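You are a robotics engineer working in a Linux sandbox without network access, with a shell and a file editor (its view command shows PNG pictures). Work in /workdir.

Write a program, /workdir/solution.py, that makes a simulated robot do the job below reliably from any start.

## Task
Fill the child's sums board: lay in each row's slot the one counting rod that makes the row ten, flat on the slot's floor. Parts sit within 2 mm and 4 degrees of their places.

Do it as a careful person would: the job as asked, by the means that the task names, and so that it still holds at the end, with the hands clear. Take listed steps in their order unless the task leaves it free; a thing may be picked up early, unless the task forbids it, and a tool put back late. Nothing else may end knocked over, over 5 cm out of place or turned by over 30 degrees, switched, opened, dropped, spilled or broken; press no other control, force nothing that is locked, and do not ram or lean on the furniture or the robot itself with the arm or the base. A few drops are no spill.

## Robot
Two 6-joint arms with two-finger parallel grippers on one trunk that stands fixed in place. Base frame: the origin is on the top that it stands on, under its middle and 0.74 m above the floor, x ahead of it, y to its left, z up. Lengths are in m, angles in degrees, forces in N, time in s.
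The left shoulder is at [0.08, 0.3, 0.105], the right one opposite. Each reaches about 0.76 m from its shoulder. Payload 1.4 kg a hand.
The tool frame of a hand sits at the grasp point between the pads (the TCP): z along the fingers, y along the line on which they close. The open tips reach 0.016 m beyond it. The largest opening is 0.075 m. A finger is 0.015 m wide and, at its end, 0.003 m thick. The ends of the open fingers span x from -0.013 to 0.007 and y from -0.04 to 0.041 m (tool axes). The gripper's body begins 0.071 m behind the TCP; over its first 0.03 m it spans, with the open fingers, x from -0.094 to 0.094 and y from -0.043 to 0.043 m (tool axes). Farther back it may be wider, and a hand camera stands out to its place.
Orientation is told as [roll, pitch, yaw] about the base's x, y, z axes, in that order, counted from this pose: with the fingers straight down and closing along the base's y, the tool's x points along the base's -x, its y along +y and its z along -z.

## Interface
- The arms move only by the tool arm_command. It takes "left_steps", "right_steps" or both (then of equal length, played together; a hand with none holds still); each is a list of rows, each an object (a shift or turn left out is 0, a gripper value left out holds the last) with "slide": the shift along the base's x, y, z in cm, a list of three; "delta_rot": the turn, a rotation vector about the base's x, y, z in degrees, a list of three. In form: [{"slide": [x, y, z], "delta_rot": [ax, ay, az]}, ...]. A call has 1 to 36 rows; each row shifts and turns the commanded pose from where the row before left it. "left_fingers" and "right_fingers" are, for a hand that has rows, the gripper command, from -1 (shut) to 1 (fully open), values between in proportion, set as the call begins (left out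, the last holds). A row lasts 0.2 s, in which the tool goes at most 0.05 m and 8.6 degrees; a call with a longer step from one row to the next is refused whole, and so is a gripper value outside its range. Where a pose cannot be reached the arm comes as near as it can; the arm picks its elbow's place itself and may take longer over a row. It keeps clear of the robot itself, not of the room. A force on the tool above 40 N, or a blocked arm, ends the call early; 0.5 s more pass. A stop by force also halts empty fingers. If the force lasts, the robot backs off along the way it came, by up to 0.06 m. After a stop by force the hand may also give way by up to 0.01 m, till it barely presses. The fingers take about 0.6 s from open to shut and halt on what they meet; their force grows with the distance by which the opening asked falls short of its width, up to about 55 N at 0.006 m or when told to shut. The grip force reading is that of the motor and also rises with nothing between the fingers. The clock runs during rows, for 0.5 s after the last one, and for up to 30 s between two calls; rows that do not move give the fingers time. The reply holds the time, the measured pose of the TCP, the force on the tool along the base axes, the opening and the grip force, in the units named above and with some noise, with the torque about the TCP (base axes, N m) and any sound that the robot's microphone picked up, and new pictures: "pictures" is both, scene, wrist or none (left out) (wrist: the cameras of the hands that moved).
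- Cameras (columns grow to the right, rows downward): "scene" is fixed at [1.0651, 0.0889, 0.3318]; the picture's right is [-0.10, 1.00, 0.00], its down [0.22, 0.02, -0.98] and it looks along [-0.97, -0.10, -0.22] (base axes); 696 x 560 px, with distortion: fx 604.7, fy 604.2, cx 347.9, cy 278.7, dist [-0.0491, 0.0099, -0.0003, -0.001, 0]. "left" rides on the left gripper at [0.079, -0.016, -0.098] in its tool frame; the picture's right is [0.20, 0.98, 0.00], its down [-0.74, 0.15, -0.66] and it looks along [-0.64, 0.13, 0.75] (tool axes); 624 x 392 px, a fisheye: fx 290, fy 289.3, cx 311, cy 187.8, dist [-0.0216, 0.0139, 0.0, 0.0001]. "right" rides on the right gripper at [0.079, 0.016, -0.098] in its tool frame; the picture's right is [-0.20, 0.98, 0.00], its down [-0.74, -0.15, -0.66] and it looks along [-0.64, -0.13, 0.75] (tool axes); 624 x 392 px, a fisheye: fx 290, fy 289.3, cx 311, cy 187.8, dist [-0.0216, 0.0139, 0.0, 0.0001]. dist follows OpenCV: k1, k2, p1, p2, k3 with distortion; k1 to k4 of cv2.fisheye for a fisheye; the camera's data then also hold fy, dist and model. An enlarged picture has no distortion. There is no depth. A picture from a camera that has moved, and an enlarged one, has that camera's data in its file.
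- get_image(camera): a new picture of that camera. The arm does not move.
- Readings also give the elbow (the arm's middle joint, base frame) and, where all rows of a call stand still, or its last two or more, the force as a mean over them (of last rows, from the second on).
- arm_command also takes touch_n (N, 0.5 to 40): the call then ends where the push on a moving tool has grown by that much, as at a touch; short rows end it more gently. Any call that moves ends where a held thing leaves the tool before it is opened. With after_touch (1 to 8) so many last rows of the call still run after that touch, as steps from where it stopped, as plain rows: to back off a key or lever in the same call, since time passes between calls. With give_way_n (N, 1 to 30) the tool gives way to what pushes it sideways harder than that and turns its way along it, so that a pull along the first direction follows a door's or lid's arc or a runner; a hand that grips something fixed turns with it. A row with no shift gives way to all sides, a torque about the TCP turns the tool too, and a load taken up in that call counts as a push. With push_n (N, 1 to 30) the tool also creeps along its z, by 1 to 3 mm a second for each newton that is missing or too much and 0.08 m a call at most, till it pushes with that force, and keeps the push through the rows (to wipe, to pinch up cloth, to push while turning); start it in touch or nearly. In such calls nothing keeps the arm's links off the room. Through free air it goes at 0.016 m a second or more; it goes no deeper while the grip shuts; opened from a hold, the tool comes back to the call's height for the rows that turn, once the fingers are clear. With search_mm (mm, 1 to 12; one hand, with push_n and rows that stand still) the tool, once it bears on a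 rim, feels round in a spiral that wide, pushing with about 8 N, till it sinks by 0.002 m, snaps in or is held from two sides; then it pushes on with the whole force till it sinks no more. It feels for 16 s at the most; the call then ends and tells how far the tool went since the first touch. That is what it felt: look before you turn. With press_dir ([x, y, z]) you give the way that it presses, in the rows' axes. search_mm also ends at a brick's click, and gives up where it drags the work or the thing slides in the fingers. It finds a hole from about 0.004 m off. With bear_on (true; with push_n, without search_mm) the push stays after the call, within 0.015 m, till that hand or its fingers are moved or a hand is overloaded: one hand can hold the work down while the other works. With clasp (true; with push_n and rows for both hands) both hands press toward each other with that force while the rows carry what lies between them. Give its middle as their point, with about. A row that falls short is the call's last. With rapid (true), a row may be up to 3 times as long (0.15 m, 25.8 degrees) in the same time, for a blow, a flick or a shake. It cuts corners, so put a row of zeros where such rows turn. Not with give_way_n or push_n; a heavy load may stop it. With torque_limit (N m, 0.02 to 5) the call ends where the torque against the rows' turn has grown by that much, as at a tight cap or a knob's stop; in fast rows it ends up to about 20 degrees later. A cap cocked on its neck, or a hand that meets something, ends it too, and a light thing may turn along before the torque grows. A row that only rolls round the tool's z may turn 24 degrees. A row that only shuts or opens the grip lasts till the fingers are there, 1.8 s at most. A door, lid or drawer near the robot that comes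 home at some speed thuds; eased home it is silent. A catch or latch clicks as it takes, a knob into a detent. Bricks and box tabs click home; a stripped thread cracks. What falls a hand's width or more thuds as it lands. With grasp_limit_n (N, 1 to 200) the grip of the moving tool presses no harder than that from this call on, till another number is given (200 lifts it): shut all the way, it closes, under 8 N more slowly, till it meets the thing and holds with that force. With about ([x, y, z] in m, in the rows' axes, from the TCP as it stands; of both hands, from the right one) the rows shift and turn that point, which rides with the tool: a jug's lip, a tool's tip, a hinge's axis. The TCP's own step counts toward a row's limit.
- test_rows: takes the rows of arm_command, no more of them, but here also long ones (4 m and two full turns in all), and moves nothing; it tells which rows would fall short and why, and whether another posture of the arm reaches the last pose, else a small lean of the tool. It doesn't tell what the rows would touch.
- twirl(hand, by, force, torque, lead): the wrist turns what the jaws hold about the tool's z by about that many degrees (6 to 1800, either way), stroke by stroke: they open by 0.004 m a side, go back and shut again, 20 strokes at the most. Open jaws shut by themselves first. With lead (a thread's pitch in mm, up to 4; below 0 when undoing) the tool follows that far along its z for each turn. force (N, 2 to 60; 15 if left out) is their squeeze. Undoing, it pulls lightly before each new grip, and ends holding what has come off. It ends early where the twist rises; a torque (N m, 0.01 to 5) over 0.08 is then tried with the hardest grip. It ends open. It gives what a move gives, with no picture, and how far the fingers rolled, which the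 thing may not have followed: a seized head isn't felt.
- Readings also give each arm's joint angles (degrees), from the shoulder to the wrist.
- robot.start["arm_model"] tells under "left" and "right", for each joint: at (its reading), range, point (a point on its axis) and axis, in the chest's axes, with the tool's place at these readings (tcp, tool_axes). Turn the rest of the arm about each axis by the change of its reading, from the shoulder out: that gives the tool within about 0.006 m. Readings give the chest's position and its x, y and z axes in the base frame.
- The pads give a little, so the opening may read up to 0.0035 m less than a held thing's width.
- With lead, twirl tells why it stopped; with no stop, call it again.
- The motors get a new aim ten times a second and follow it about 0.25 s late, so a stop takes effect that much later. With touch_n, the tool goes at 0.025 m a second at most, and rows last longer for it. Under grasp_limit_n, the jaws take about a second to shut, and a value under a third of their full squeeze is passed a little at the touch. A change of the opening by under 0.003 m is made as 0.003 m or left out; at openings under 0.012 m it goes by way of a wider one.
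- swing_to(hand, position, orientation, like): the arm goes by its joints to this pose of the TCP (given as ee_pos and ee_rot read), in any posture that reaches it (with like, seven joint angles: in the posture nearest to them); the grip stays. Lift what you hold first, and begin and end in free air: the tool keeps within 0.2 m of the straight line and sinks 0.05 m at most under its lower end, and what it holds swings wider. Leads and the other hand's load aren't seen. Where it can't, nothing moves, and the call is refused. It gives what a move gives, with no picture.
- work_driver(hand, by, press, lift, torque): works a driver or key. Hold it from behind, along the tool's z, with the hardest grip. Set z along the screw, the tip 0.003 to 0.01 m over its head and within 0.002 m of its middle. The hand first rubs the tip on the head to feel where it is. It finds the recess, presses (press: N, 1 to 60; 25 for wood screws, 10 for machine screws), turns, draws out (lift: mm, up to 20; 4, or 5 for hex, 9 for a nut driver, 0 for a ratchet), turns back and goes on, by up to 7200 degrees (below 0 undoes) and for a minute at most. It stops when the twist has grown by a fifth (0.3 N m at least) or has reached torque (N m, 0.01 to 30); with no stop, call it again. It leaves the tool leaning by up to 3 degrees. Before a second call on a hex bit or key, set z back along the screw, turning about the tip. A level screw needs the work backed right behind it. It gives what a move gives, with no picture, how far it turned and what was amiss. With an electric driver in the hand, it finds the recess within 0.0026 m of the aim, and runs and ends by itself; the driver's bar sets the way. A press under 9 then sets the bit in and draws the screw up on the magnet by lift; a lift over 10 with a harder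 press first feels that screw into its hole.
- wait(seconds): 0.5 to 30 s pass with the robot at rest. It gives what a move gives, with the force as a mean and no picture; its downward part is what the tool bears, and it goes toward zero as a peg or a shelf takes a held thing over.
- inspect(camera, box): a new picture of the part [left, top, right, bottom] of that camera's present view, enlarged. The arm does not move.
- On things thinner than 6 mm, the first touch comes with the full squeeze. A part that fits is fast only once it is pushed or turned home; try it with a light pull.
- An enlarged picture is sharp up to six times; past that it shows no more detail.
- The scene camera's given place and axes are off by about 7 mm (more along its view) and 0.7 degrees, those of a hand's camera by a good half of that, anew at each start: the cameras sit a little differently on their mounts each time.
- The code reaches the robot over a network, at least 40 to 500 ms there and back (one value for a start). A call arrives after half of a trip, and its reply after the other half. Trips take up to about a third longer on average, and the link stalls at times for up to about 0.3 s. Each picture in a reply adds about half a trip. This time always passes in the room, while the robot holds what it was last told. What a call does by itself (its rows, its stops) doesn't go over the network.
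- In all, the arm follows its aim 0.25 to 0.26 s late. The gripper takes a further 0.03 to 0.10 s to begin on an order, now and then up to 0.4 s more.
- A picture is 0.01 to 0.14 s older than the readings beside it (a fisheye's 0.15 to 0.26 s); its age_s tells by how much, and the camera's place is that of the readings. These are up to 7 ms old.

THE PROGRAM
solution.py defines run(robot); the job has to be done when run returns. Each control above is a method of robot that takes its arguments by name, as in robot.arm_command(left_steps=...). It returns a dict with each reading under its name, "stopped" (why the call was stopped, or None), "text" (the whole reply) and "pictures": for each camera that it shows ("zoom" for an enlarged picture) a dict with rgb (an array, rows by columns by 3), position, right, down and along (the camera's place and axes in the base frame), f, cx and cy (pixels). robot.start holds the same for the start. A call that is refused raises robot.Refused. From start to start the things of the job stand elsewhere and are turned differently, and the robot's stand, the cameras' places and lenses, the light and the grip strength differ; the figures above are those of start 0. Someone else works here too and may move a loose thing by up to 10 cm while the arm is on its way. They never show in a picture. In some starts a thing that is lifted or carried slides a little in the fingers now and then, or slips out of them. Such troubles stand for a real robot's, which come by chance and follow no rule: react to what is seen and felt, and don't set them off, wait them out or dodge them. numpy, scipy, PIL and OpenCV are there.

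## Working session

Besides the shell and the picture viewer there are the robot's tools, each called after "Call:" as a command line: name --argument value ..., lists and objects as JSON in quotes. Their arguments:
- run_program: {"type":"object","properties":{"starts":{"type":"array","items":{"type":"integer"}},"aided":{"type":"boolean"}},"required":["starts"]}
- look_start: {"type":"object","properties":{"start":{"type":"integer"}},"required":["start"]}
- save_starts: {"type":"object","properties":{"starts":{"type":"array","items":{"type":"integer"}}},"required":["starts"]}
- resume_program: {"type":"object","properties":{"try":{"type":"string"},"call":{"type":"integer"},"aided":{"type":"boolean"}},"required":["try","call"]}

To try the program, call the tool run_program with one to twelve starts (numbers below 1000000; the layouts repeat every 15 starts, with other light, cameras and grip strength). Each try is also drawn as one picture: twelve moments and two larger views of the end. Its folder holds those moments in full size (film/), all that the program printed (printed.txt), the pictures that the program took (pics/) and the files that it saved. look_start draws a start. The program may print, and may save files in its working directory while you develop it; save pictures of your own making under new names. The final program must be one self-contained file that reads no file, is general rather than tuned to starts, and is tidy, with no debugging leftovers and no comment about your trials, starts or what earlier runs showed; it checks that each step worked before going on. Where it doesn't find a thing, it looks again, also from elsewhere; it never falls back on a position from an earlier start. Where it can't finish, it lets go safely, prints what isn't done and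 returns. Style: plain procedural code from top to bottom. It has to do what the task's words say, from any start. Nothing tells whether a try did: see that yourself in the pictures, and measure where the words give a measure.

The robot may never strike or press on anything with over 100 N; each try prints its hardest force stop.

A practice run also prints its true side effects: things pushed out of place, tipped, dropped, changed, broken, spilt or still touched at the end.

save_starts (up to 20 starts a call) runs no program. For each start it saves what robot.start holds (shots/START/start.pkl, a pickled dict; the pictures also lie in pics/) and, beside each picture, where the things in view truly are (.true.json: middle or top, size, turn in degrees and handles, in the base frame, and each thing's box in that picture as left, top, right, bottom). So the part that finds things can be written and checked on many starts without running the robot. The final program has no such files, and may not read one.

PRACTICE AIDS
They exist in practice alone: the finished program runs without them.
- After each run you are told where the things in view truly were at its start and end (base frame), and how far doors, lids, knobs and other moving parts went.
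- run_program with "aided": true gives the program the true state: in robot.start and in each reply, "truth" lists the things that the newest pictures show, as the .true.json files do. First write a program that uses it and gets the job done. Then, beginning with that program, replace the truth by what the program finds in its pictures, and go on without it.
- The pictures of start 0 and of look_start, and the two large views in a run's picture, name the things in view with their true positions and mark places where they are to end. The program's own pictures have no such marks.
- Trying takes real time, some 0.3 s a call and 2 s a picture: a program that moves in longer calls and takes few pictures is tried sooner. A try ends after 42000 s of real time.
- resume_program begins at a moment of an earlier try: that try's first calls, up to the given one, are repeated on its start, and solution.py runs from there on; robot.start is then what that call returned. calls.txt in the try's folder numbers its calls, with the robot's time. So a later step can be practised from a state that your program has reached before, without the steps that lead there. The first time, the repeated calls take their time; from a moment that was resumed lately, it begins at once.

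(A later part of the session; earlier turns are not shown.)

```bash
cd /workdir && cat src/c3_rods.py
```

```text
# ---------------------------------------------------------------- seeing the rods

def rod_half(size):
    return np.array([size, 1, 1]) * UNIT / 2


def tint_gap(rgb, tint):
    """How far colours lie from a tint. Shade makes a colour paler, so that counts for less."""
    away = chroma(rgb) - tint
    length = np.linalg.norm(tint)
    paler = np.clip(-(away @ tint) / length, 0, 0.3 * length)
    return np.linalg.norm(away + 0.7 * paler[..., None] * tint / length, axis=-1)


def tint_map(rgb):
    """For each colour the size of the rod that it suits best; over ten for wood and squares."""
    tints = np.array(list(TINTS.values()) + OTHER_TINTS)
    return np.argmin([tint_gap(rgb, tint) for tint in tints], axis=0) + 1


def rod_edges(size, rod, view):
    """Points on the edges that a rod shows. Their last figure is 1 on those that stand out most:
    its outline, or the rim of its top if it is white. On the outline, a face that shows only a few
    pixels wide counts as one edge along its middle."""
    half, axes, edges = rod_half(size) - 0.0001, np.eye(3), []
    eye = apply(inverse(rod), view.camera[:3, 3])

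    def width(face):
        sight = eye - np.clip(eye, -half, half) * (1 - np.abs(face)) - face * half
        return sight @ face * UNIT * view.lens["f"] / (np.linalg.norm(sight) + UNIT / 2) ** 2

    for along, i, j in product(range(3), (-1, 1), (-1, 1)):
        other, face = sorted((i * axes[(along + 1) % 3], j * axes[(along + 2) % 3]), key=width)
        corner, plain = (face + other) * half, width(other) < 4
        if size == WHITE:
            plain = max(face @ rod[2, :3], other @ rod[2, :3]) > 0.7
        elif 0 < width(other) < 4:
            corner = corner - face * UNIT / 2
        if width(face) >= 4:
            spacing = 0.0025 if along == 0 and size > 2 else 0.0012
            ends = corner - half * axes[along], corner + half * axes[along]
            edges += [np.r_[point, plain] for point in edge_points(*ends, -other, spacing, 0.002)]
    return np.array(edges)


def in_sight(view, places, boxes):
    pixels = project(view.lens, apply(inverse(view.camera), places))
    return is_clear(view, pixels) & ~hidden_by(boxes, view.camera[:3, 3], places)


def find_numeral(view, size, rod, within):
    """How far along a rod its numeral shows from the middle; None unless it is within so much of it."""
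    step, reach = 0.0005, within + 0.016
    eye = apply(inverse(rod), view.camera[:3, 3])
    if eye[2] < 0.25 * np.linalg.norm(eye):
        return None
    rgb, seen = top_view(view, rod @ pose(shift=(0, 0, UNIT / 2)), (reach, 0.005), step)
    ink = -np.log(rgb.max(-1) + 8) if size in DARK_NUMERALS else np.log(rgb.min(-1) + 8)
    ink = ndimage.gaussian_filter(ink, 1)
    strokes = (ink - ndimage.grey_opening(ink, size=9)).mean(0)
    on_rod = (seen & (tint_gap(rgb, np.array(TINTS[size])) < 0.35)).mean(0) > 0.2
    on_rod = ndimage.binary_erosion(ndimage.binary_closing(on_rod, np.ones(25)), np.ones(7))
    strokes = np.maximum(strokes - np.median(strokes), 0) * on_rod
    total = ndimage.gaussian_filter1d(strokes, 7)
    places = np.arange(len(total)) * step - reach
    away = np.abs(places - places[total.argmax()])
    if total.max() < max(0.033, 2 * (total * (away > 0.014)).max()) or not on_rod[away < 0.005].all():
        return None
    place = np.average(places, weights=strokes * (away < 0.008))
    return place if abs(place) < within else None


def fit_rod(view, size, guess, spread, boxes=(), spans=(0.004, 0.0025, 0.0012)):
    """Fit a rod to its edges and its numeral. Returns its pose, the share of the visible edge points
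    that agree, how many of its ends and middle were seen, and a score; or None where the picture
    denies it."""
    tint, offset = np.array(TINTS[size]), find_numeral(view, size, guess, 0.01 if spread[3] < 0.01 else 0.005 + size * UNIT / 4)
    rod = guess = guess @ pose(shift=(offset or 0, 0, 0))
    numeral = np.array([(0, y, UNIT / 2, 0, 1, 0, 1, 0, 0, 1) for y in np.linspace(-0.004, 0.004, 8)])
    numeral = numeral[:0] if offset is None else numeral

    def contrast(outside, inside):
        gap = tint_gap(inside, tint)
        step = np.log((inside.sum(-1) + 18) / (outside.sum(-1) + 18))
        step = np.maximum(step, -0.5 * step).clip(0, 0.6)
        return (edges[:, 9:10] * (tint_gap(outside, tint) - gap) + step) * np.exp(-(gap / 0.35) ** 4)

    for span in spans:
        edges = rod_edges(size, rod, view)
        edges = edges[in_sight(view, apply(rod, edges[:, :3]), boxes) & ((edges[:, 9] > 0) | (span < 0.002))]
        if len(edges) < 14:
            return None
        edges = np.r_[numeral, edges]
        pixels, normals, score, visible = find_edges(view, rod, edges, span, contrast)
        middle = np.arange(len(edges)) < len(numeral)
        pixels[middle] = project(view.lens, apply(inverse(view.camera) @ guess, numeral[:, :3]))
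        score[middle], visible[middle] = 0.5, True
        good = visible & (score > 0.09)
        if (good & ~middle).sum() < 14:
            return None
        rod, miss, _ = fit_pose(view, rod, edges[good, :3], pixels[good], normals[good], guess, spread,
                                max(1.0, 600 * span))
    good[good] = np.abs(miss) < np.select([middle, np.abs(edges[:, 3]) < 0.5], [3.5, 2.0], 1.3)[good]
    weight = visible * np.where(edges[:, 9] > 0, 1.0, 0.4)
    across = (np.abs(edges[:, 3]) < 0.5) & (np.abs(edges[:, 3:6] @ rod[2, :3]) < 0.7)
    ends = [across & visible & (side * edges[:, 0] > 0) for side in (-1, 1)]
    found = [good[end].sum() >= 0.5 * min(end.sum(), 12) for end in ends if end.sum() >= 5]
    share, marked = weight[good].sum() / weight.sum(), good[middle].any()
    if share < 0.55 or not (marked or (found and all(found))):
        return None
    score = share ** 3 * weight[good].sum() * (1 + marked) * 1.5 ** sum(found)
    return Record(pose=rod, share=share, marks=sum(found) + marked, whole=all(found), score=score)


def has_colour(view, size, fit, boxes):
    """Whether enough of a fitted rod's top shows its colour. Shade and sheen may spoil most of it,
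    so less is asked where the edges leave no doubt."""
    up = np.argmax(np.abs(fit.pose[2, :3]))
    points = np.array(list(product(np.linspace(-0.9, 0.9, 3 * size + 3), (-0.65, 0.65), (-0.65, 0.65))))
    points[:, up] = np.sign(fit.pose[2, up])
    places = apply(fit.pose, points * rod_half(size))
    pixels = project(view.lens, apply(inverse(view.camera), places[in_sight(view, places, boxes)]))
    needed = 0.2 if fit.share > 0.8 and fit.marks >= 2 and size != WHITE else 0.5
    return len(pixels) > 3 and np.mean(tint_map(sample(view.rgb, pixels[None])) == size) >= needed


def rod_guesses(view, size, floor, standing):
    """Rough poses of the rod, lying or standing on a level floor, from the patches of its colour.

    Seen on the planes of its top and of its foot, a rod's outline overlaps in its footprint.
    """
    step, reach, around, mask = 0.002, 0.33, view.camera[:2, 3], True
    length, tall = (UNIT, size * UNIT) if standing else (size * UNIT, UNIT)
    for height in (tall,) if size == WHITE else (tall, 0.002):
        rgb, seen = top_view(view, flat_pose(*around, 0, floor + height), (reach, reach), step)
        mask = mask & seen & (tint_gap(rgb, np.array(TINTS[size])) < (0.12 if size > 8 else 0.3))
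        mask[mask] = tint_map(rgb[mask]) == size
    if size == WHITE:
        whiteness = ndimage.gaussian_filter(np.log(rgb[..., 1] + 6) / 0.3 + warmth(rgb) / 0.06, 0.8)
        grey = table = mask
        for _ in range(3):
            level = cv2.blur(whiteness * table, (35, 35)) / (cv2.blur(table.astype(np.float32), (35, 35)) + 1e-3)
            mask, table = grey & (whiteness > level + 1.0), grey & (np.abs(whiteness - level + 0.4) < 1.2)
    mask = ndimage.binary_opening(ndimage.binary_closing(mask, np.ones((6, 6))), iterations=2)
    labels, count = ndimage.label(mask)
    guesses = []
    for label in np.argsort(-np.bincount(labels.ravel())[1:])[:6] + 1:
        cells = np.argwhere(labels == label)[:, ::-1].astype(np.float32)
        middle, sides, angle = cv2.minAreaRect(cells)
        long, short = (max(sides) + 1) * step, (min(sides) + 1) * step
        if not (0.3 * length < long < length + 0.03 and 0.008 < short < 0.036):
            continue
        guess = flat_pose(*(np.array(middle) * step - reach + around), angle + 90 * (sides[1] > sides[0]), floor + tall / 2)
        spare = abs(length - long) / 2
        guesses += [guess @ pose(shift=(x, 0, 0)) for x in ((0,) if spare < 0.003 else (0, -spare, spare))]
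        guesses += [guess @ pose((0, 0, turn)) for turn in (30, 60) if length == UNIT]
    return [guess @ pose((0, -90 * standing, 0)) for guess in guesses]


def symmetries(size):
    """The turns that leave a rod's shape as it is."""
    return [pose(m.round()) for m in Rotation.create_group("O").as_matrix() if size == 1 or abs(m[0, 0]) > 0.5]


def turned_like(rod, like, size):
    """Of the poses in which a rod looks the same, the one that is turned most like another."""
    return min((rod @ turn for turn in symmetries(size)), key=lambda m: angle_between(like, m))


def top_up(rod, size):
    """The same rod, with the z axis on its uppermost long face."""
    return turned_like(rod, flat_pose(0, 0, heading(rod[:3, 0])), size)


def height_under(size, rod):
    """How high a rod's lowest corner is above the table."""
    return rod[2, 3] - np.abs(rod[2, :3]) @ rod_half(size)


def slot_pose(board, size):
    """Where the rod of this size belongs."""
    return board @ pose(shift=(SLOT_END - size * UNIT / 2, (5.5 - size) * ROW_PITCH, SLOT_FLOOR + UNIT / 2))


def known_rods(job, board):
    """The poses of the rods that lie loose or in their slots."""
    return {**job.rods, **{size: slot_pose(board, size) for size in job.done}}


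def known_boxes(job, but=None, board=None):
    """The board and the rods, each as a pose and half sizes."""
    board = job.board if board is None else board
    rods = [(rod, rod_half(size)) for size, rod in known_rods(job, board).items() if size != but]
    return [(board, np.r_[BOARD_HALF, BOARD_TOP])] + rods


def rod_axis(size):
    return np.outer(np.linspace(-1, 1, size), ((size - 1) * UNIT / 2, 0, 0))


def gap_beside(boxes, size, rod):
    """How far a rod's axis stays from these boxes, as seen from above."""
    return min(box_distance(box, half, apply(rod, rod_axis(size)) * (1, 1, 0) + (0, 0, box[2, 3])).min()
               for box, half in boxes)


def is_propped(boxes, size, rod):
    """Whether a rod at this pose would touch the board or another rod, and sink into nothing."""
    axis = apply(rod, rod_axis(size))
    solid = [(boxes[0][0], np.r_[BOARD_HALF, SLOT_FLOOR])] + boxes[1:]
    touching, sinking = (min(box_distance(box, half, axis).min() for box, half in some) for some in (boxes, solid))
    return touching < UNIT and min(sinking, axis[:, 2].min()) > 0.004


def see_loose_rod(job, view, size, may_lean=True):
    """The best fit of a rod within this picture, or None. It lies flat on the table, unless it has
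    fallen: then it may also stand on its end, or rest on the board or on another rod."""
    boxes, expected = known_boxes(job, size), [job.rods[size]] if size in job.rods else []

    def guesses_on(floor, standing=False):
        places = [(guess, apply(inverse(job.board), guess[:3, 3])) for guess in rod_guesses(view, size, floor, standing)]
        return [guess for guess, (x, y, _) in places if abs(x) < WORK_HALF_WIDTH + 0.08 and WORK_FRONT < y < 0.36
                and (floor == 0 or gap_beside(boxes, size, guess) < UNIT)]

    low = guesses_on(0)
    flat = low + [flat_pose(*rod[:2, 3], heading(rod[:3, 0]), UNIT / 2) for rod in expected]
    fits = [fit_rod(view, size, guess, [0.7, 1, 15, 0.02, 0.02, 0.004], boxes)
            for guess in flat if gap_beside(boxes, size, guess) > 0]
    if may_lean and 1 < size < 5:
        upright = expected + [guess for floor in (0, 0.013, 0.026) for guess in guesses_on(floor, True)]
        fits += [fit_rod(view, size, guess, [15, 1, 1, 0.004, 0.02, 0.02], boxes) for guess in upright if abs(guess[2, 0]) > 0.9]
    best = best_of(fit for fit in fits if fit and has_colour(view, size, fit, boxes))
    if not may_lean or (best and best.share > 0.85 and best.marks >= 2):
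        return best
    tilt, spans = min(20, 60 / size), (0.005, 0.004, 0.0025, 0.0015, 0.0012)
    fits = [fit_rod(view, size, guess @ pose(turn), [15, tilt, 15, 0.02, 0.02, 0.008], boxes, spans)
            for guess in expected + low + guesses_on(0.013) + guesses_on(0.026) if gap_beside(boxes, size, guess) < UNIT
            for turn in ((0, 0, 0), (0, -tilt, 0), (0, tilt, 0), (-30, 0, 0), (30, 0, 0))]
    fits = [fit for fit in fits if fit and fit.share > 0.72 and (best is None or fit.score > 1.15 * best.score)
            and is_propped(boxes, size, fit.pose) and has_colour(view, size, fit, boxes)]
    best = best_of(fits) or best
    if best:
        best.pose = top_up(best.pose, size)
    return best


def is_seated(job, view, board, size):
    """Whether the picture shows the rod's top just where it is when the rod lies on its slot's floor.
    Each end of the top and each half of its sides must be found there, as far as they can be seen."""
    rod, (x, y, z) = slot_pose(board, size), rod_half(size)
    lines = [((side * x, -y, z), (side * x, y, z), (-side, 0, 0)) for side in (-1, 1)]
    lines += [((end * NUMERAL_HALF, side * y, z), (end * x, side * y, z), (0, -side, 0))
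              for side, end in product((-1, 1), repeat=2)]

    def contrast(outside, inside):
        own = np.log(inside[:, -1:] + 12)
        return np.linalg.norm(np.log(outside + 12) - own, axis=-1).clip(0, 0.3) - np.linalg.norm(
            np.log(inside + 12) - own, axis=-1)

    shares = []
    for line in lines:
        edges = np.array(edge_points(*line, 0.0005 if size == 1 else 0.0012, 0.001))
        edges = edges[(size > 1) | (np.abs(edges[:, 1]) > NUMERAL_HALF)]
        places = apply(rod, edges[:, :3])
        pixels, normals, score, visible = find_edges(view, rod, edges, 0.0022, contrast)
        visible &= in_sight(view, places, known_boxes(job, size, board))
        local = apply(inverse(view.camera), places)
        miss = np.abs(((project(view.lens, local) - pixels) * normals).sum(1))
        agree = (score > 0.05) & (miss < 0.7 + 0.001 * view.lens["f"] / np.linalg.norm(local, axis=1))
        shares.append(agree[visible].mean() if visible.sum() >= 4 else np.nan)
    return bool(np.isnan(shares).sum() <= 2 and np.isfinite(shares[:2]).any() and np.nanmin(shares) >= 0.5)
```

```bash
cd /workdir && cat src/d1_room.py src/d2_plan.py
```

```text
# ---------------------------------------------------------------- keeping clear

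def robot_room(job, arm, q, balls=HAND_BALLS):
    """The least gap between balls that ride on the tool and the robot's pole, bases and upper arms."""
    tool, _, joints = chain(arm, q)
    points = np.r_[apply(tool, balls[:, :3]), apply(true_tool(arm, q), balls[:, :3])]
    gaps = [segment_distance((0, 0, 0), (0, 0, 0.041), points) - 0.049, np.hypot(points[:, 0], points[:, 1]) - 0.019]
    for other in job.arms:
        shoulder, elbow = (joints if other is arm else other.parked_joints)[1:3]
        gaps += [box_distance(flat_pose(*other.base, 0), BASE_HALF, points),
                 np.linalg.norm(points - shoulder, axis=1) - 0.046, segment_distance(shoulder, elbow, points) - 0.033]
    return (np.min(gaps, axis=0) - np.tile(balls[:, 3], 2)).min()


def outreach(job, tool, balls=HAND_BALLS):
    """How far the hand stands out sideways beyond the job's own part of the table."""
    return (np.abs(apply(inverse(job.board) @ tool, balls[:, :3])[:, 0]) + balls[:, 3]).max() - WORK_HALF_WIDTH


def with_load(size, held):
    return np.r_[HAND_BALLS, np.c_[apply(held, rod_axis(size)), np.full(size, 0.011)]]


def gap_round(boxes, tool, balls):
    """The least gap between balls that ride on the tool and these boxes."""
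    return min((box_distance(box, half, apply(tool, balls[:, :3])) - balls[:, 3]).min() for box, half in boxes)


def free_room(job, arm, q, balls, boxes):
    """The least gap to anything on a way through the air."""
    tool = true_tool(arm, q)
    below = (apply(tool, balls[:, :3])[:, 2] - balls[:, 3]).min() - UNIT
    front = apply(inverse(job.board), tool[:3, 3])[1] - WORK_FRONT - 0.03 if len(balls) > len(HAND_BALLS) else np.inf
    return min(below, gap_round(boxes, tool, balls), robot_room(job, arm, q, balls), 0.05 - outreach(job, tool, balls), front)


def leaned(arm, tool, angle):
    """The pose tipped about the fingertips so that the wrist comes nearer to the arm's base."""
    tips = apply(tool, (0, 0, TIP_REACH))
    out = (tips[:2] - arm.base) / np.linalg.norm(tips[:2] - arm.base)
    return turned_about((angle * out[1], -angle * out[0], 0), tips) @ tool


def within_reach(arm, tool, most_lean=30, q=None, margin=5):
    """Joint angles for the pose, leaned by no more than it takes; or None."""
    for angle in range(0, most_lean + 1, 3):
        found = solve(arm, leaned(arm, tool, angle), q)
        if found is not None and joint_margin(arm, found) >= margin:
            return found
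        if found is not None and found[3] < arm.limits[3, 1] - margin:
            break
    return None


def detours(arm, start, end):
    """Lists of joint angles to pass through between two postures, the plainest first."""
    def lifted(q, height):
        return within_reach(arm, raised(true_tool(arm, q), height), q=q)

    middle = (start + end) / 2
    yield []
    for height in (0.03, 0.07, 0.11):
        yield [lifted(middle, height)]
        yield [lifted(start, height), lifted(end, height)]
    for open_posture in ((5, 110, 65), (25, 85, 70), (0, 100, 80), (45, 55, 75)):
        first, between, last = (np.r_[q[0], open_posture, 90, q[5]] for q in (start, middle, end))
        yield from ([between], [first], [last], [first, last])


def route(job, arm, start, end, balls=HAND_BALLS, but=None):
    """The joint angles to pass through for a clear way from start to end, and how much less room
    than wanted it leaves at its tightest."""
    boxes = known_boxes(job, but)
    wanted = min(0.018, *(free_room(job, arm, q, balls, boxes) for q in (start, end))) - 0.003
    found = []
    for detour in detours(arm, start, end):
        if any(q is None for q in detour):
            continue
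        stations = [start] + detour + [end]
        room = min(free_room(job, arm, q, balls, boxes) for a, b in zip(stations, stations[1:])
                   for q in np.linspace(a, b, 3 + int(np.abs(b - a).max() / 6))[1:])
        found.append((stations[1:], wanted - room))
        if room >= wanted:
            break
    return min(found, key=lambda option: option[1])


def can_do(arm, stations):
    """Ask the robot whether the arm gets through these joint angles in turn."""
    legs = list(zip([arm.q] + stations, stations))
    step = max(12, sum(np.abs(b - a).max() for a, b in legs) / (35 - len(legs)))
    path = [q for a, b in legs for q in np.linspace(a, b, 2 + int(np.abs(b - a).max() / step))[1:]]
    try:
        reply = arm.robot.test_rows(**{arm.name + "_steps": rows_along(arm, [chain(arm, q)[0] for q in path])})
    except arm.robot.Refused:
        return False
    return not falls_short(reply)


def travel(job, arm, q, balls=HAND_BALLS, opening=None, picture=False):
    """Go by a clear way to these joint angles."""
    return swing(arm, [q] if job.board is None else route(job, arm, arm.q, q, balls)[0], opening, picture)


def park(job, but=None):
    for arm in job.arms:
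        if arm is not but and np.abs(arm.q - PARK).max() > 3:
            travel(job, arm, PARK)


# ---------------------------------------------------------------- choosing a grip

def grip_pose(size, pitch, reach, roll=0):
    """The tool in a rod's frame, with the camera toward +x and the fingertips `reach` from that end."""
    tips = (size * UNIT / 2 - reach, 0, 0.0032 * np.abs(np.sin(2 * np.radians([pitch, roll]))).sum() - 0.001)
    return (pose((roll, 0, 0), tips) @ pose(FINGERS_DOWN) @ pose((0, pitch, 0))
            @ pose(shift=(0.002, 0, -TIP_REACH)))


def tipped_pose(board, size, way, shift, roll=1, pitch=1):
    """The rod over its slot, tipped by shares of the full angles so that one corner at the camera's
    end is lowest. `shift` places that corner as in INSERTION."""
    corner = rod_half(size) * (1, way.side, -1)
    place = (np.array(shift) / 1000 + (SLOT_PLAY, SLOT_PLAY, BOARD_TOP - SLOT_FLOOR)) * (1, way.side, 1)
    turn = (-way.side * roll * 15, pitch * (2 + 12 / size), 0)
    return slot_pose(board, size) @ pose((0, 0, way.turn)) @ pose(shift=place) @ turned_about(turn, corner)


def insertion_stations(board, size, way, held, effort=1.0):
    """For each station of INSERTION the tool's pose, the force and its point on the tool."""
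    axes = tipped_pose(board, size, way, (0, 0, 0), 0, 0)[:3, :3] * (1, way.side, 1) * effort
    return [(tipped_pose(board, size, way, shift, roll, pitch) @ inverse(held), axes @ force,
             apply(held, rod_half(size) * (along, 0, -1))) for shift, roll, pitch, force, along in INSERTION]


def finger_room(boxes, tool, opening):
    """The least gap between these boxes and the gripper with its opened fingers."""
    outline = [(x, side * (opening / 2 + y), z) for side in (-1, 1)
               for x, y, z in ((0.006, 0.003, 0.016), (-0.008, 0.003, 0.016), (0, 0, 0.016), (0.006, 0.0045, 0.006),
                               (-0.005, 0.0045, 0.006), (-0.015, 0.0045, 0.006), (-0.023, 0.006, -0.004),
                               (-0.094, 0.03, -0.056), (0.1, 0.012, -0.08))]
    return min(box_distance(box, half, apply(tool, outline)).min() for box, half in boxes)


def strain(job, arm, tool):
    """How awkward a pose is for an arm; infinite where it is out of reach."""
    q = within_reach(arm, tool, 0) if np.linalg.norm(tool[:2, 3] - arm.base) < 0.68 else None
    room = -1 if q is None else robot_room(job, arm, q)
    if room < -0.01:
        return np.inf
    return (max(0, 0.03 - room) * 200 + max(0, 0.008 - room) * 600 + max(0, 14 - joint_margin(arm, q)) * 0.3
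            + max(0, 55 - q[2]) * 0.1 + max(0, outreach(job, tool)) * 150)


def laying_ways(job, size):
    """The ways in which an arm can lay the rod in its slot, the best first. Laying nudges the board,
    so those are preferred that nudge it back to where it lay."""
    ways, drift = [], (job.board - job.home)[:3, 3]
    for arm, pitch, turn in product(job.arms, PITCHES, (0, 180)):
        grip = grip_pose(size, pitch, min(size * UNIT / 2, MAX_REACH))
        level = strain(job, arm, raised(slot_pose(job.board, size), 0.005) @ pose((0, 0, turn)) @ grip)
        for side in (-1, 1) if np.isfinite(level) else ():
            way = Record(arm=arm, pitch=pitch, turn=turn, side=side, grip=grip)
            tipped = tipped_pose(job.board, size, way, (0, 0, 15))
            way.cost = 0.7 * level + 0.5 * strain(job, arm, tipped @ grip) + 80 * drift @ tipped[:3, :3] @ (1, side, 0)
            ways.append(way)
    return sorted((way for way in ways if np.isfinite(way.cost)), key=lambda way: way.cost)


def shifting(job, size, grip):
    """This grip as a way to set the rod down elsewhere, with the `tipping` that it is given there.
    Held by its end, it is set on an edge from which it falls flat. While its numeral is sought, it
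    is set on an edge from which it rolls over, so that a face comes up that has not yet been seen."""
    tilt, roll, cost = grip.pitch - np.clip(grip.pitch, -27, 27), 0, 0.3 * max(0, abs(grip.pitch) - 58)
    if size in job.blank_faces and grip.pitch == 0:
        seen, side = min((sum(side * face @ grip.turn[:3, 1] > 0.5 for face in job.blank_faces[size]), side) for side in (-1, 1))
        roll, cost = 58 * side, 5 * min(seen, 2) - 15
    tipping = turned_about((roll, tilt, 0), rod_half(size) * (np.sign(tilt), -np.sign(roll), -1))
    return Record(**{**vars(grip), "way": None, "tipping": tipping, "cost": grip.cost + cost + 22})


def grip_choices(job, size, ways):
    """All ways to take a rod, the best first. Those with no `way` into the slot only serve to shift it."""
    boxes, length = known_boxes(job, size), size * UNIT
    middle = min(length / 2, MAX_REACH)
    reaches = [middle] + [r for r in (0.04, 0.025, 0.012, 0.09, length - 0.03, length - 0.012)
                          if abs(r - middle) > 0.006 and 0.005 < r < length - 0.005]
    grips = list(product(PITCHES, reaches, ROLLS))
    grips += [(pitch, 0.012 if pitch < 0 else length - 0.012, roll) for pitch in STEEP_PITCHES for roll in ROLLS if size > 1]
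    choices = []
    for arm, turn, (pitch, reach, roll) in product(job.arms, symmetries(size), grips):
        rod = job.rods[size] @ turn
        tool = rod @ grip_pose(size, pitch, reach, roll)
        lean = np.degrees(np.arccos(np.clip(-tool[2, 2], -1, 1)))
        plain = lean * 0.12 + abs(roll) * 0.08 + (roll / 8) ** 2 + abs(middle - reach) * 80
        if lean > MOST_LEAN or (choices and plain > min(choice.cost for choice in choices) + 8):
            continue
        cost = plain + strain(job, arm, tool)
        if not np.isfinite(cost):
            continue
        room = finger_room(boxes, tool, PICK_OPENING)
        opening = np.clip(PICK_OPENING + 2 * (room - 0.004), TIGHT_OPENING, PICK_OPENING)
        cost += max(0, 0.006 - room) * 1000 + max(0, 0.001 - finger_room(boxes, tool, opening)) * 6000
        angles = [angle_between(tool, failed.tool) for failed in job.failed_grips[size] if failed.arm is arm]
        cost += sum(3 * (angle < 45) + 5 * (angle < 5) for angle in angles)
        grip = shifting(job, size, Record(arm=arm, turn=turn, pitch=pitch, reach=reach, roll=roll, opening=opening,
                                          tool=tool, taking=inverse(job.rods[size]) @ tool, cost=cost))
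        choices.append(grip)
        for way in ways if 0.15 * length < reach < middle + 0.001 and size not in job.blank_faces else ():
            if way.arm is arm and way.pitch == pitch:
                turned = abs(wrap(heading(rod[:3, 0]) - heading(job.board[:3, 0]) - way.turn)) > 45
                choices.append(Record(**{**vars(grip), "way": way, "cost": cost + way.cost + 10 * turned}))
    return sorted(choices, key=lambda choice: choice.cost)


def free_spots(job, size):
    """Places on the table where the rod would lie well clear of everything, the handiest first."""
    boxes = known_boxes(job, size) + [(flat_pose(*arm.base, 0), BASE_HALF + 0.02) for arm in job.arms]
    boxes.append((np.eye(4), np.full(3, 0.08)))
    spots = []
    for x, y, yaw in product(np.arange(-0.33, 0.34, 0.03), np.arange(-0.13, 0.24, 0.03), (0, 90, 45, 135)):
        spot = job.board @ flat_pose(x, y, yaw, UNIT / 2)
        ends = apply(flat_pose(x, y, yaw), rod_axis(size))
        if np.abs(ends[:, 0]).max() < WORK_HALF_WIDTH - 0.03 and ends[:, 1].min() > WORK_FRONT + 0.05:
            gap = gap_beside(boxes, size, spot)
            nearest = min(np.linalg.norm(spot[:2, 3] - arm.base) for arm in job.arms)
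            spots += [(abs(nearest - 0.3) - min(gap, 0.05) + 0.02 * (yaw != 0), len(spots), spot)] * int(gap > 0.028)
    return [spot for _, _, spot in sorted(spots)]


def choose_spot(job, size, choice, spots, ways):
    """The pose at which to set down a rod that is held in this way, so that it can be taken anew for
    its slot; or None."""
    grip, boxes, found = grip_pose(size, choice.pitch, choice.reach), known_boxes(job, size), []
    for spot, turn in product(spots, (0, 180)):
        place = spot @ pose((0, 0, turn)) @ choice.tipping
        cost = strain(job, choice.arm, place @ grip)
        if np.isfinite(cost) and gap_round(boxes, place @ grip, HAND_BALLS) > 0.008:
            cost += min((way.cost - ways[0].cost + strain(job, way.arm, spot @ pose((0, 0, other)) @ way.grip)
                         for way, other in product(ways[:8], (0, 180))), default=0)
            found.append((cost, len(found), place))
            if cost < 3 or len(found) > 60:
                break
    return min(found)[2] if found and np.isfinite(min(found)[0]) else None


def rehearsal(job, size, choice):
    """The joint angles of the whole move with this grip, or None where a part of it can't be done."""
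    arm, grip = choice.arm, grip_pose(size, choice.pitch, choice.reach)
    choice.hover, down = within_reach(arm, raised(choice.tool, HOVER)), within_reach(arm, raised(choice.tool, -0.003), 0)
    if choice.way:
        over = within_reach(arm, tipped_pose(job.board, size, choice.way, (*AIM[:2], 30)) @ grip)
        stations = insertion_stations(job.board, size, choice.way, inverse(grip))
    else:
        over = within_reach(arm, raised(choice.spot @ grip, HOVER))
        stations = [(raised(choice.spot @ grip, -0.004), np.zeros(3), np.zeros(3))]
    laying = [within_reach(arm, target, 0, over, 3) for target, _, _ in stations]
    if any(q is None for q in [choice.hover, down, over] + laying):
        return None
    carrying, tight = route(job, arm, choice.hover, over, with_load(size, inverse(grip)), size)
    if tight > 0.01:
        return None
    return (route(job, arm, arm.q, choice.hover)[0] + [down, choice.hover] + carrying
            + [q + winding(arm, q, force, point) for q, (_, force, point) in zip(laying, stations)])


def choose_grip(job, size):
    """The best grip whose moves the robot says it can make, with the other arm out of the way."""
    ways, spots = laying_ways(job, size), None
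    for choice in grip_choices(job, size, ways)[:150] if ways else ():
        arm = choice.arm
        if choice.way is None:
            spots = free_spots(job, size) if spots is None else spots
            choice.spot = choose_spot(job, size, choice, spots, ways)
        stations = rehearsal(job, size, choice) if choice.way or choice.spot is not None else None
        if stations:
            park(job, but=arm)
            if arm.opening > PICK_OPENING + 0.003:
                set_fingers(arm, PICK_OPENING)
            if can_do(arm, stations):
                return choice
    return None
```

```bash
cd /workdir && cat src/e_find.py
```

```text
# ---------------------------------------------------------------- looking round

def view_from(arm, reply):
    """The hand camera's view after a move, which is fetched anew where the move brought none."""
    if arm.name not in reply["pictures"]:
        reply = arm.robot.get_image(camera=arm.name)
    if len(arm.finger_fits) < 5 and arm.opening > FULL_OPENING - 0.001:
        fit_fingers(arm, reply["pictures"][arm.name])
    return make_view(reply["pictures"][arm.name], arm)


def look_from(job, arm, q):
    park(job, but=arm)
    return view_from(arm, travel(job, arm, q, opening=FULL_OPENING, picture=True))


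def find_board(job):
    """Look over the table with both hands and calibrate them on the board. Returns the views."""
    views, sightings = [], []
    for turns, stretch, least_score in (((0, 30, 60), 0, 500), ((45, 15, -15), 25, 250)):
        for arm, turn in product(job.arms, turns):
            views.append(look_from(job, arm, LOOK + (turn, stretch, -stretch, 0, 0, 0)))
            sightings.append((views[-1], see_board(job, views[-1], None, True)))
        sightings = sorted((s for s in sightings if s[1]), key=lambda s: -s[1].score)
        if sightings and sightings[0][1].score > least_score:
            forget_board(job, sightings[0][1].pose)
            for view, fit in sightings:
                calibrate(job, view, fit)
            break
    for view in views:
        view.camera = true_tool(view.arm, view.q) @ true_mount(view.arm)
    return views


def sees(view, places):
    """Which places a view shows near enough to tell a rod."""
    local = apply(inverse(view.camera), places)
    pixels = project(view.lens, local)
    inside = [is_clear(view, pixels + step) for step in ((-15, -15), (15, -15), (0, 15))]
    return np.all(inside, axis=0) & (np.linalg.norm(local, axis=1) < 0.38)


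def lookouts(job):
    """Postures for searching the table that keep the hand within the job's own part of it."""
    found = []
    for arm, turn, (stretch, roll) in product(job.arms, range(-75, 76, 15), ((0, 0), (25, 0), (0, -80), (0, 80))):
        q = LOOK + (turn, stretch, -stretch, 0, 0, roll)
        limit = max(0, outreach(job, true_tool(arm, LOOK)) + 0.005)
        on_the_way = [outreach(job, true_tool(arm, q * (1, 1, 1, 1, 1, share))) for share in (0.5, 1)]
        if max(on_the_way) < limit and robot_room(job, arm, q) > 0.01:
            found.append((arm, q))
    return found


def find_rods(job, sizes, views=(), near=None):
    """Search the table until these rods are found, first where nothing has been looked at yet.
    A rod that has been lost `near` a pose may also lie on the board or on another rod."""
    cells = apply(job.board, list(product(np.arange(-0.42, 0.43, 0.03), np.arange(-0.18, 0.25, 0.03), [UNIT / 2])))
    middle, spread = (job.board, 0.4) if near is None else (near, 0.14)
    interest = np.exp(-(np.linalg.norm(cells - middle[:3, 3], axis=1) / spread) ** 2)
    options, ranks = lookouts(job), dict.fromkeys(sizes, (False, 0))

    def gain(option):
        arm, q = option
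        view = Record(**{**vars(arm.open_view), "camera": true_tool(arm, q) @ arm.mount})
        return interest[sees(view, cells)].sum() / (1 + np.abs(q - arm.q).max() / 400)

    for _ in range(14):
        for view, size in product(views, sizes):
            fit = see_loose_rod(job, view, size, near is not None)
            if fit:
                was_empty = any(k == size and not far_apart(place, fit.pose, 180) for k, place in job.empty_places)
                rank = (fit.share > 0.65 and not was_empty, fit.score * (0.3 if was_empty else 1))
                if rank > ranks[size]:
                    job.rods[size], ranks[size] = fit.pose, rank
        if all(sure for sure, _ in ranks.values()) or not options:
            return
        for view in views:
            interest[sees(view, cells)] *= 0.1
        arm, q = options.pop(int(np.argmax([gain(option) for option in options])))
        views = [look_from(job, arm, q)]
        board_in(job, views[0], False)


def side_looks(job, size):
    """Arms and postures that show a slot from across the rows, the handiest first."""
    found = []
    for arm, yaw in product(job.arms, (90, 65, 115, -90, -65, -115)):
        tool = slot_pose(job.board, size) @ flat_pose(0, 0, yaw, 0.07) @ pose(FINGERS_DOWN)
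        q = within_reach(arm, tool)
        if q is not None and robot_room(job, arm, q) > 0.015:
            lean = angle_between(tool, true_tool(arm, q))
            found.append((lean + abs(wrap(yaw - 90, 180)) / 3 + np.abs(q - arm.q).max() / 20, len(found), arm, q))
    return [(arm, q) for _, _, arm, q in sorted(found)]


def inspect_slots(job, sizes):
    """Look at these rods from across the rows, where a raised end shows best. Those that are not
    seen on their slots' floors count as loose again. Returns those that no picture showed."""
    unsure, judged = set(sizes), set()
    for attempt, size in product(range(3), NAMES):
        for arm, q in side_looks(job, size)[attempt:attempt + 1] if size in unsure else ():
            view = look_from(job, arm, q)
            board = board_in(job, view, True)
            for other in sorted(unsure) if board is not None else ():
                _, across, up = apply(inverse(slot_pose(board, other)), view.camera[:3, 3])
                if 0.3 < abs(across) / up < 1.5:
                    judged.add(other)
                    if is_seated(job, view, board, other):
                        unsure.remove(other)
    for size in unsure & judged:
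        job.done.remove(size)
        job.rods[size] = slot_pose(job.board, size)
    return unsure - judged
```

```bash
cd /workdir && cat src/f_job.py
```

```text
# ---------------------------------------------------------------- taking a rod

def holds_rod(arm):
    return UNIT - 0.0045 < arm.opening < UNIT + 0.003


def squared(held):
    """A rod's pose in the tool's frame once the pads have centred and squared it."""
    pitch = np.degrees(np.arctan2(held[2, 0], held[0, 0]))
    return pose((0, -pitch, 0), (held[0, 3], 0, held[2, 3])) @ pose(FINGERS_DOWN)


def see_held_rod(view, size, held):
    """The rod's pose in the tool's frame: as it was, unless this picture shows that it has slid or
    swung in the fingers."""
    tool = view.camera @ inverse(true_mount(view.arm))
    kept = fit_rod(view, size, tool @ held, [0.3, 0.3, 0.5, 0.002, 0.001, 0.001])
    slides = [turned_about((0, pitch, 0), (0, 0, 0.011)) @ pose(shift=(0, 0, drop))
              for drop, pitch in product((-0.002, 0.002, 0.006), (0, -6, 6, -12, 12))]
    slid = best_of(fit_rod(view, size, tool @ slide @ held, [0.5, 2, 0.5, 0.003, 0.001, 0.0015]) for slide in slides)
    if slid is None:
        return held
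    numeral_moved = not -0.0045 < (find_numeral(view, size, tool @ held, 0.01) or 0) < 0.003
    swung = (abs(turn_of(inverse(tool @ held) @ slid.pose)[1]) > 2 + 15 / size
             and slid.share > 0.75 and slid.whole and (kept is None or slid.score > 3 * kept.score))
    return squared(inverse(tool) @ slid.pose) if numeral_moved or swung else held


def rise(arm, height=HOVER, opening=None, picture=False, back=0.0):
    """Lift the tool, and draw it back along the fingers."""
    target = raised(true_tool(arm, arm.q), height) @ pose(shift=(0, 0, -back))
    q = within_reach(arm, target, q=arm.q)
    return glide(arm, target if q is None else true_tool(arm, q), 0.012, opening, picture)


def others_moved(job, view, size):
    """Bring the board and the other loose rods up to date, and tell whether any rod has moved."""
    board_in(job, view, False)
    moved = False
    for other in sorted(set(job.rods) - {size}):
        fit = see_loose_rod(job, view, other, False)
        if fit and fit.share > 0.8 and fit.marks >= 2 and far_apart(fit.pose, job.rods[other], 180):
            job.rods[other], moved = fit.pose, True
    return moved


def follow_rod(job, view, size, close=False):
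    """Bring the rod's pose up to date. Returns whether it lies about as it was taken to lie.
    From close by, the hand's shadow may hide its edges, so then it is only sharpened if it can be."""
    before, fit = job.rods[size], None
    if close:
        fit = fit_rod(view, size, before, [0.3, 0.5, 1, 0.002, 0.002, 0.001], known_boxes(job, size), (0.003, 0.002, 0.0012))
    fit = fit or see_loose_rod(job, view, size)
    if fit:
        job.rods[size] = turned_like(fit.pose, before, size)
        if size in job.blank_faces and fit.pose[2, 2] > 0.8 and find_numeral(view, size, fit.pose, 0.004) is not None:
            del job.blank_faces[size]
            return False
    elif not close:
        job.lost[size] = job.rods.pop(size)
        job.empty_places.append((size, before))
    return size in job.rods and not far_apart(before, job.rods[size])


def reach_down(job, size, choice):
    """Bring the open fingers down round the rod, step by step with a picture after each."""
    arm, tips = choice.arm, (0, 0, TIP_REACH)
    for back, leeway in ((0.022, 0), (0, 1), (0, 1.2), (0, 1.5)):
        q = within_reach(arm, job.rods[size] @ choice.taking @ pose(shift=(0, 0, -back)), 30 if back else 6, arm.q, 3)
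        reply = None if q is None else glide(arm, true_tool(arm, q), 0.008 if back else 0.005, picture=True)
        if reply is None or reply["stopped"] or not follow_rod(job, view_from(arm, reply), size, True):
            return False
        miss = np.abs(apply(inverse(job.rods[size]) @ true_tool(arm, arm.q), tips) - apply(choice.taking, tips))
        if np.all(miss < leeway * np.array([0.004, 0.004, 0.0018])):
            return True
        if not back and miss.max() > 0.007:
            return False
    return False


def take_rod(job, size):
    """Pick a rod up. Returns the grip that was chosen, with the rod's pose in the hand; or None."""
    choice = choose_grip(job, size)
    if choice is None:
        return None
    arm = choice.arm
    reply = travel(job, arm, choice.hover, opening=choice.opening, picture=True)
    if not reply["stopped"]:
        view = view_from(arm, reply)
        moved = others_moved(job, view, size)
        if (not follow_rod(job, view, size) or moved) and size in job.rods:
            return None
    if not reply["stopped"] and size in job.rods and reach_down(job, size, choice):
        held = inverse(true_tool(arm, arm.q)) @ job.rods[size] @ choice.turn
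        set_fingers(arm, 0)
        if holds_rod(arm):
            choice.source = job.rods.pop(size) @ choice.turn
            choice.held = see_held_rod(view_from(arm, rise(arm, picture=True)), size, squared(held))
            return choice
    job.failed_grips[size].append(choice)
    set_fingers(arm, choice.opening)
    rise(arm)
    return None


# ---------------------------------------------------------------- laying it down

def carry(job, size, choice, place):
    """Take the held rod through the air to a pose. Returns the reply, or None where that failed."""
    arm = choice.arm
    q = within_reach(arm, place @ inverse(choice.held))
    if q is None or not holds_rod(arm):
        return None
    reply = travel(job, arm, q, with_load(size, choice.held), picture=True)
    return None if reply["stopped"] else reply


def line_up(job, size, choice):
    """Bring the rod's low corner just over its slot, checking rod and board in each picture.
    Returns the board's pose as seen from there, or None."""
    arm, way, planned = choice.arm, choice.way, job.board
    reply = carry(job, size, choice, tipped_pose(planned, size, way, (*AIM[:2], 30)))
    for attempt in range(6):
        if reply is None or reply["stopped"] or not holds_rod(arm):
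            return None
        view = view_from(arm, reply)
        choice.held = see_held_rod(view, size, choice.held)
        board = board_in(job, view, True, {size: true_tool(arm, arm.q) @ choice.held})
        if board is None or far_apart(planned, job.board):
            return None
        aim = tipped_pose(board, size, way, AIM)
        miss = six_numbers(inverse(aim) @ true_tool(arm, arm.q) @ choice.held)
        if np.all(np.abs(miss) < AIM_TOLERANCE * max(1, attempt / 3)):
            return board
        if within_reach(arm, aim @ inverse(choice.held), 0, arm.q, 2) is None:
            return None
        reply = glide(arm, aim @ inverse(choice.held), 0.005, picture=True)
    return None


def put_in(job, size, choice, board, effort):
    """Work the rod into its slot, and tell whether both its ends have gone down into it."""
    arm = choice.arm
    stations = insertion_stations(board, size, choice.way, choice.held, effort)
    if any(within_reach(arm, target, 0, arm.q, 2) is None for target, _, _ in stations):
        return False
    reply = bear(arm, stations)
    job.doubt[34:, 34:] += np.diag(np.square(BOARD_SLIDE))
    if reply["stopped"] or not holds_rod(arm):
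        return False
    rod = inverse(slot_pose(board, size)) @ true_tool(arm, arm.q) @ choice.held
    if apply(rod, np.outer((-1, 1), (size * UNIT / 2, 0, 0)))[:, 2].max() < 0.003:
        return True
    view = view_from(arm, reply)
    board = board_in(job, view, False, {size: slot_pose(board, size)})
    return board is not None and is_seated(job, view, board, size)


def let_go(arm):
    """Open the fingers no wider than the gaps between rods allow, and draw the hand up."""
    set_fingers(arm, TIGHT_OPENING)
    rise(arm, 0, back=0.03)
    return view_from(arm, rise(arm, 0.03, PICK_OPENING, picture=True))


def lay_rod(job, size, choice):
    """Lay the held rod in its slot and check it there. Returns whether it has left the hand so."""
    arm = choice.arm
    for effort in (1.0, 1.0, 1.15, 1.3):
        board = line_up(job, size, choice)
        if board is not None and put_in(job, size, choice, board, effort):
            view = let_go(arm)
            job.done.add(size)
            board = board_in(job, view, True)
            if board is None or not is_seated(job, view, board, size):
                inspect_slots(job, [size])
            return True
        if not holds_rod(arm):
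            break
        rise(arm, 0.03)
    return False


def set_down(job, size, choice):
    """Put the held rod on a free spot of the table, else back where it lay, to take it anew.
    Where it has slipped out of the fingers, note where to look for it."""
    arm = choice.arm
    if holds_rod(arm):
        spots, ways = free_spots(job, size), laying_ways(job, size)
        for spot in (choose_spot(job, size, choice, spots, ways), choice.source):
            reply = None if spot is None else carry(job, size, choice, raised(spot, HOVER))
            if reply and holds_rod(arm):
                choice.held = see_held_rod(view_from(arm, reply), size, choice.held)
                q = within_reach(arm, raised(spot, -0.002) @ inverse(choice.held), q=arm.q, margin=2)
                if q is not None:
                    glide(arm, true_tool(arm, q), 0.006)
                    break
    if holds_rod(arm):
        height = height_under(size, true_tool(arm, arm.q) @ choice.held)
        if height > 0.004:
            rise(arm, -height)
    rod = true_tool(arm, arm.q) @ choice.held
    job.rods[size] = top_up(rod, size)
    if not holds_rod(arm):
        job.blank_faces[size] = []
    elif size in job.blank_faces:
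        job.blank_faces[size] = apply(inverse(job.rods[size]) @ rod @ inverse(choice.turn), [*job.blank_faces[size], (0, 0, 1)])
    follow_rod(job, let_go(arm), size)


# ---------------------------------------------------------------- the job

def next_rod(job, tries):
    """The size of the rod to work on next, or None: first what lies on the board or may lie there,
    then from the longest to the shortest, with stubborn ones put off."""
    def rank(size):
        out_of_the_way = size in job.rods and gap_beside(known_boxes(job)[:1], size, job.rods[size]) > UNIT / 2
        return tries[size] // 4, out_of_the_way, -size

    return min((size for size in NAMES if size not in job.done and tries[size] < MOST_TRIES), key=rank, default=None)


def work_on(job, size):
    """One try at getting a rod into its slot."""
    if size not in job.rods:
        find_rods(job, [size], near=job.lost.get(size, job.board))
    choice = take_rod(job, size) if size in job.rods else None
    if choice is None or (choice.way and lay_rod(job, size, choice)):
        return
    stuck = choice.way and holds_rod(choice.arm)
    set_down(job, size, choice)
    if stuck:
        job.failed_grips[size].append(choice)
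        find_board(job)


def bring_numeral_up(job, size):
    """Roll a fallen rod over till its numeral is on top again. Failing that, it is laid as it is."""
    for _ in range(10):
        if size in job.blank_faces:
            work_on(job, size)
    job.blank_faces.pop(size, None)


def run(robot):
    job, unchecked = make_job(robot), set()
    views = find_board(job)
    job.home = job.board
    if job.board is not None:
        find_rods(job, list(NAMES), views)
        tries = dict.fromkeys(NAMES, 0)
        while size := next_rod(job, tries):
            tries[size] += 1
            work_on(job, size)
            bring_numeral_up(job, size)
            if next_rod(job, tries) is None:
                unchecked = inspect_slots(job, job.done)
    park(job)
    if job.board is None:
        print("The sums board was not found.")
    for size, name in NAMES.items():
        if size not in job.done:
            print(f"Not done: the {name} rod is not in row {10 - size}.")
        elif size in unchecked:
            print(f"The {name} rod was laid in row {10 - size}, but could not be checked at the end.")
    if len(job.done - unchecked) == len(NAMES):
        print("All ten rods were seen lying in their slots.")
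```

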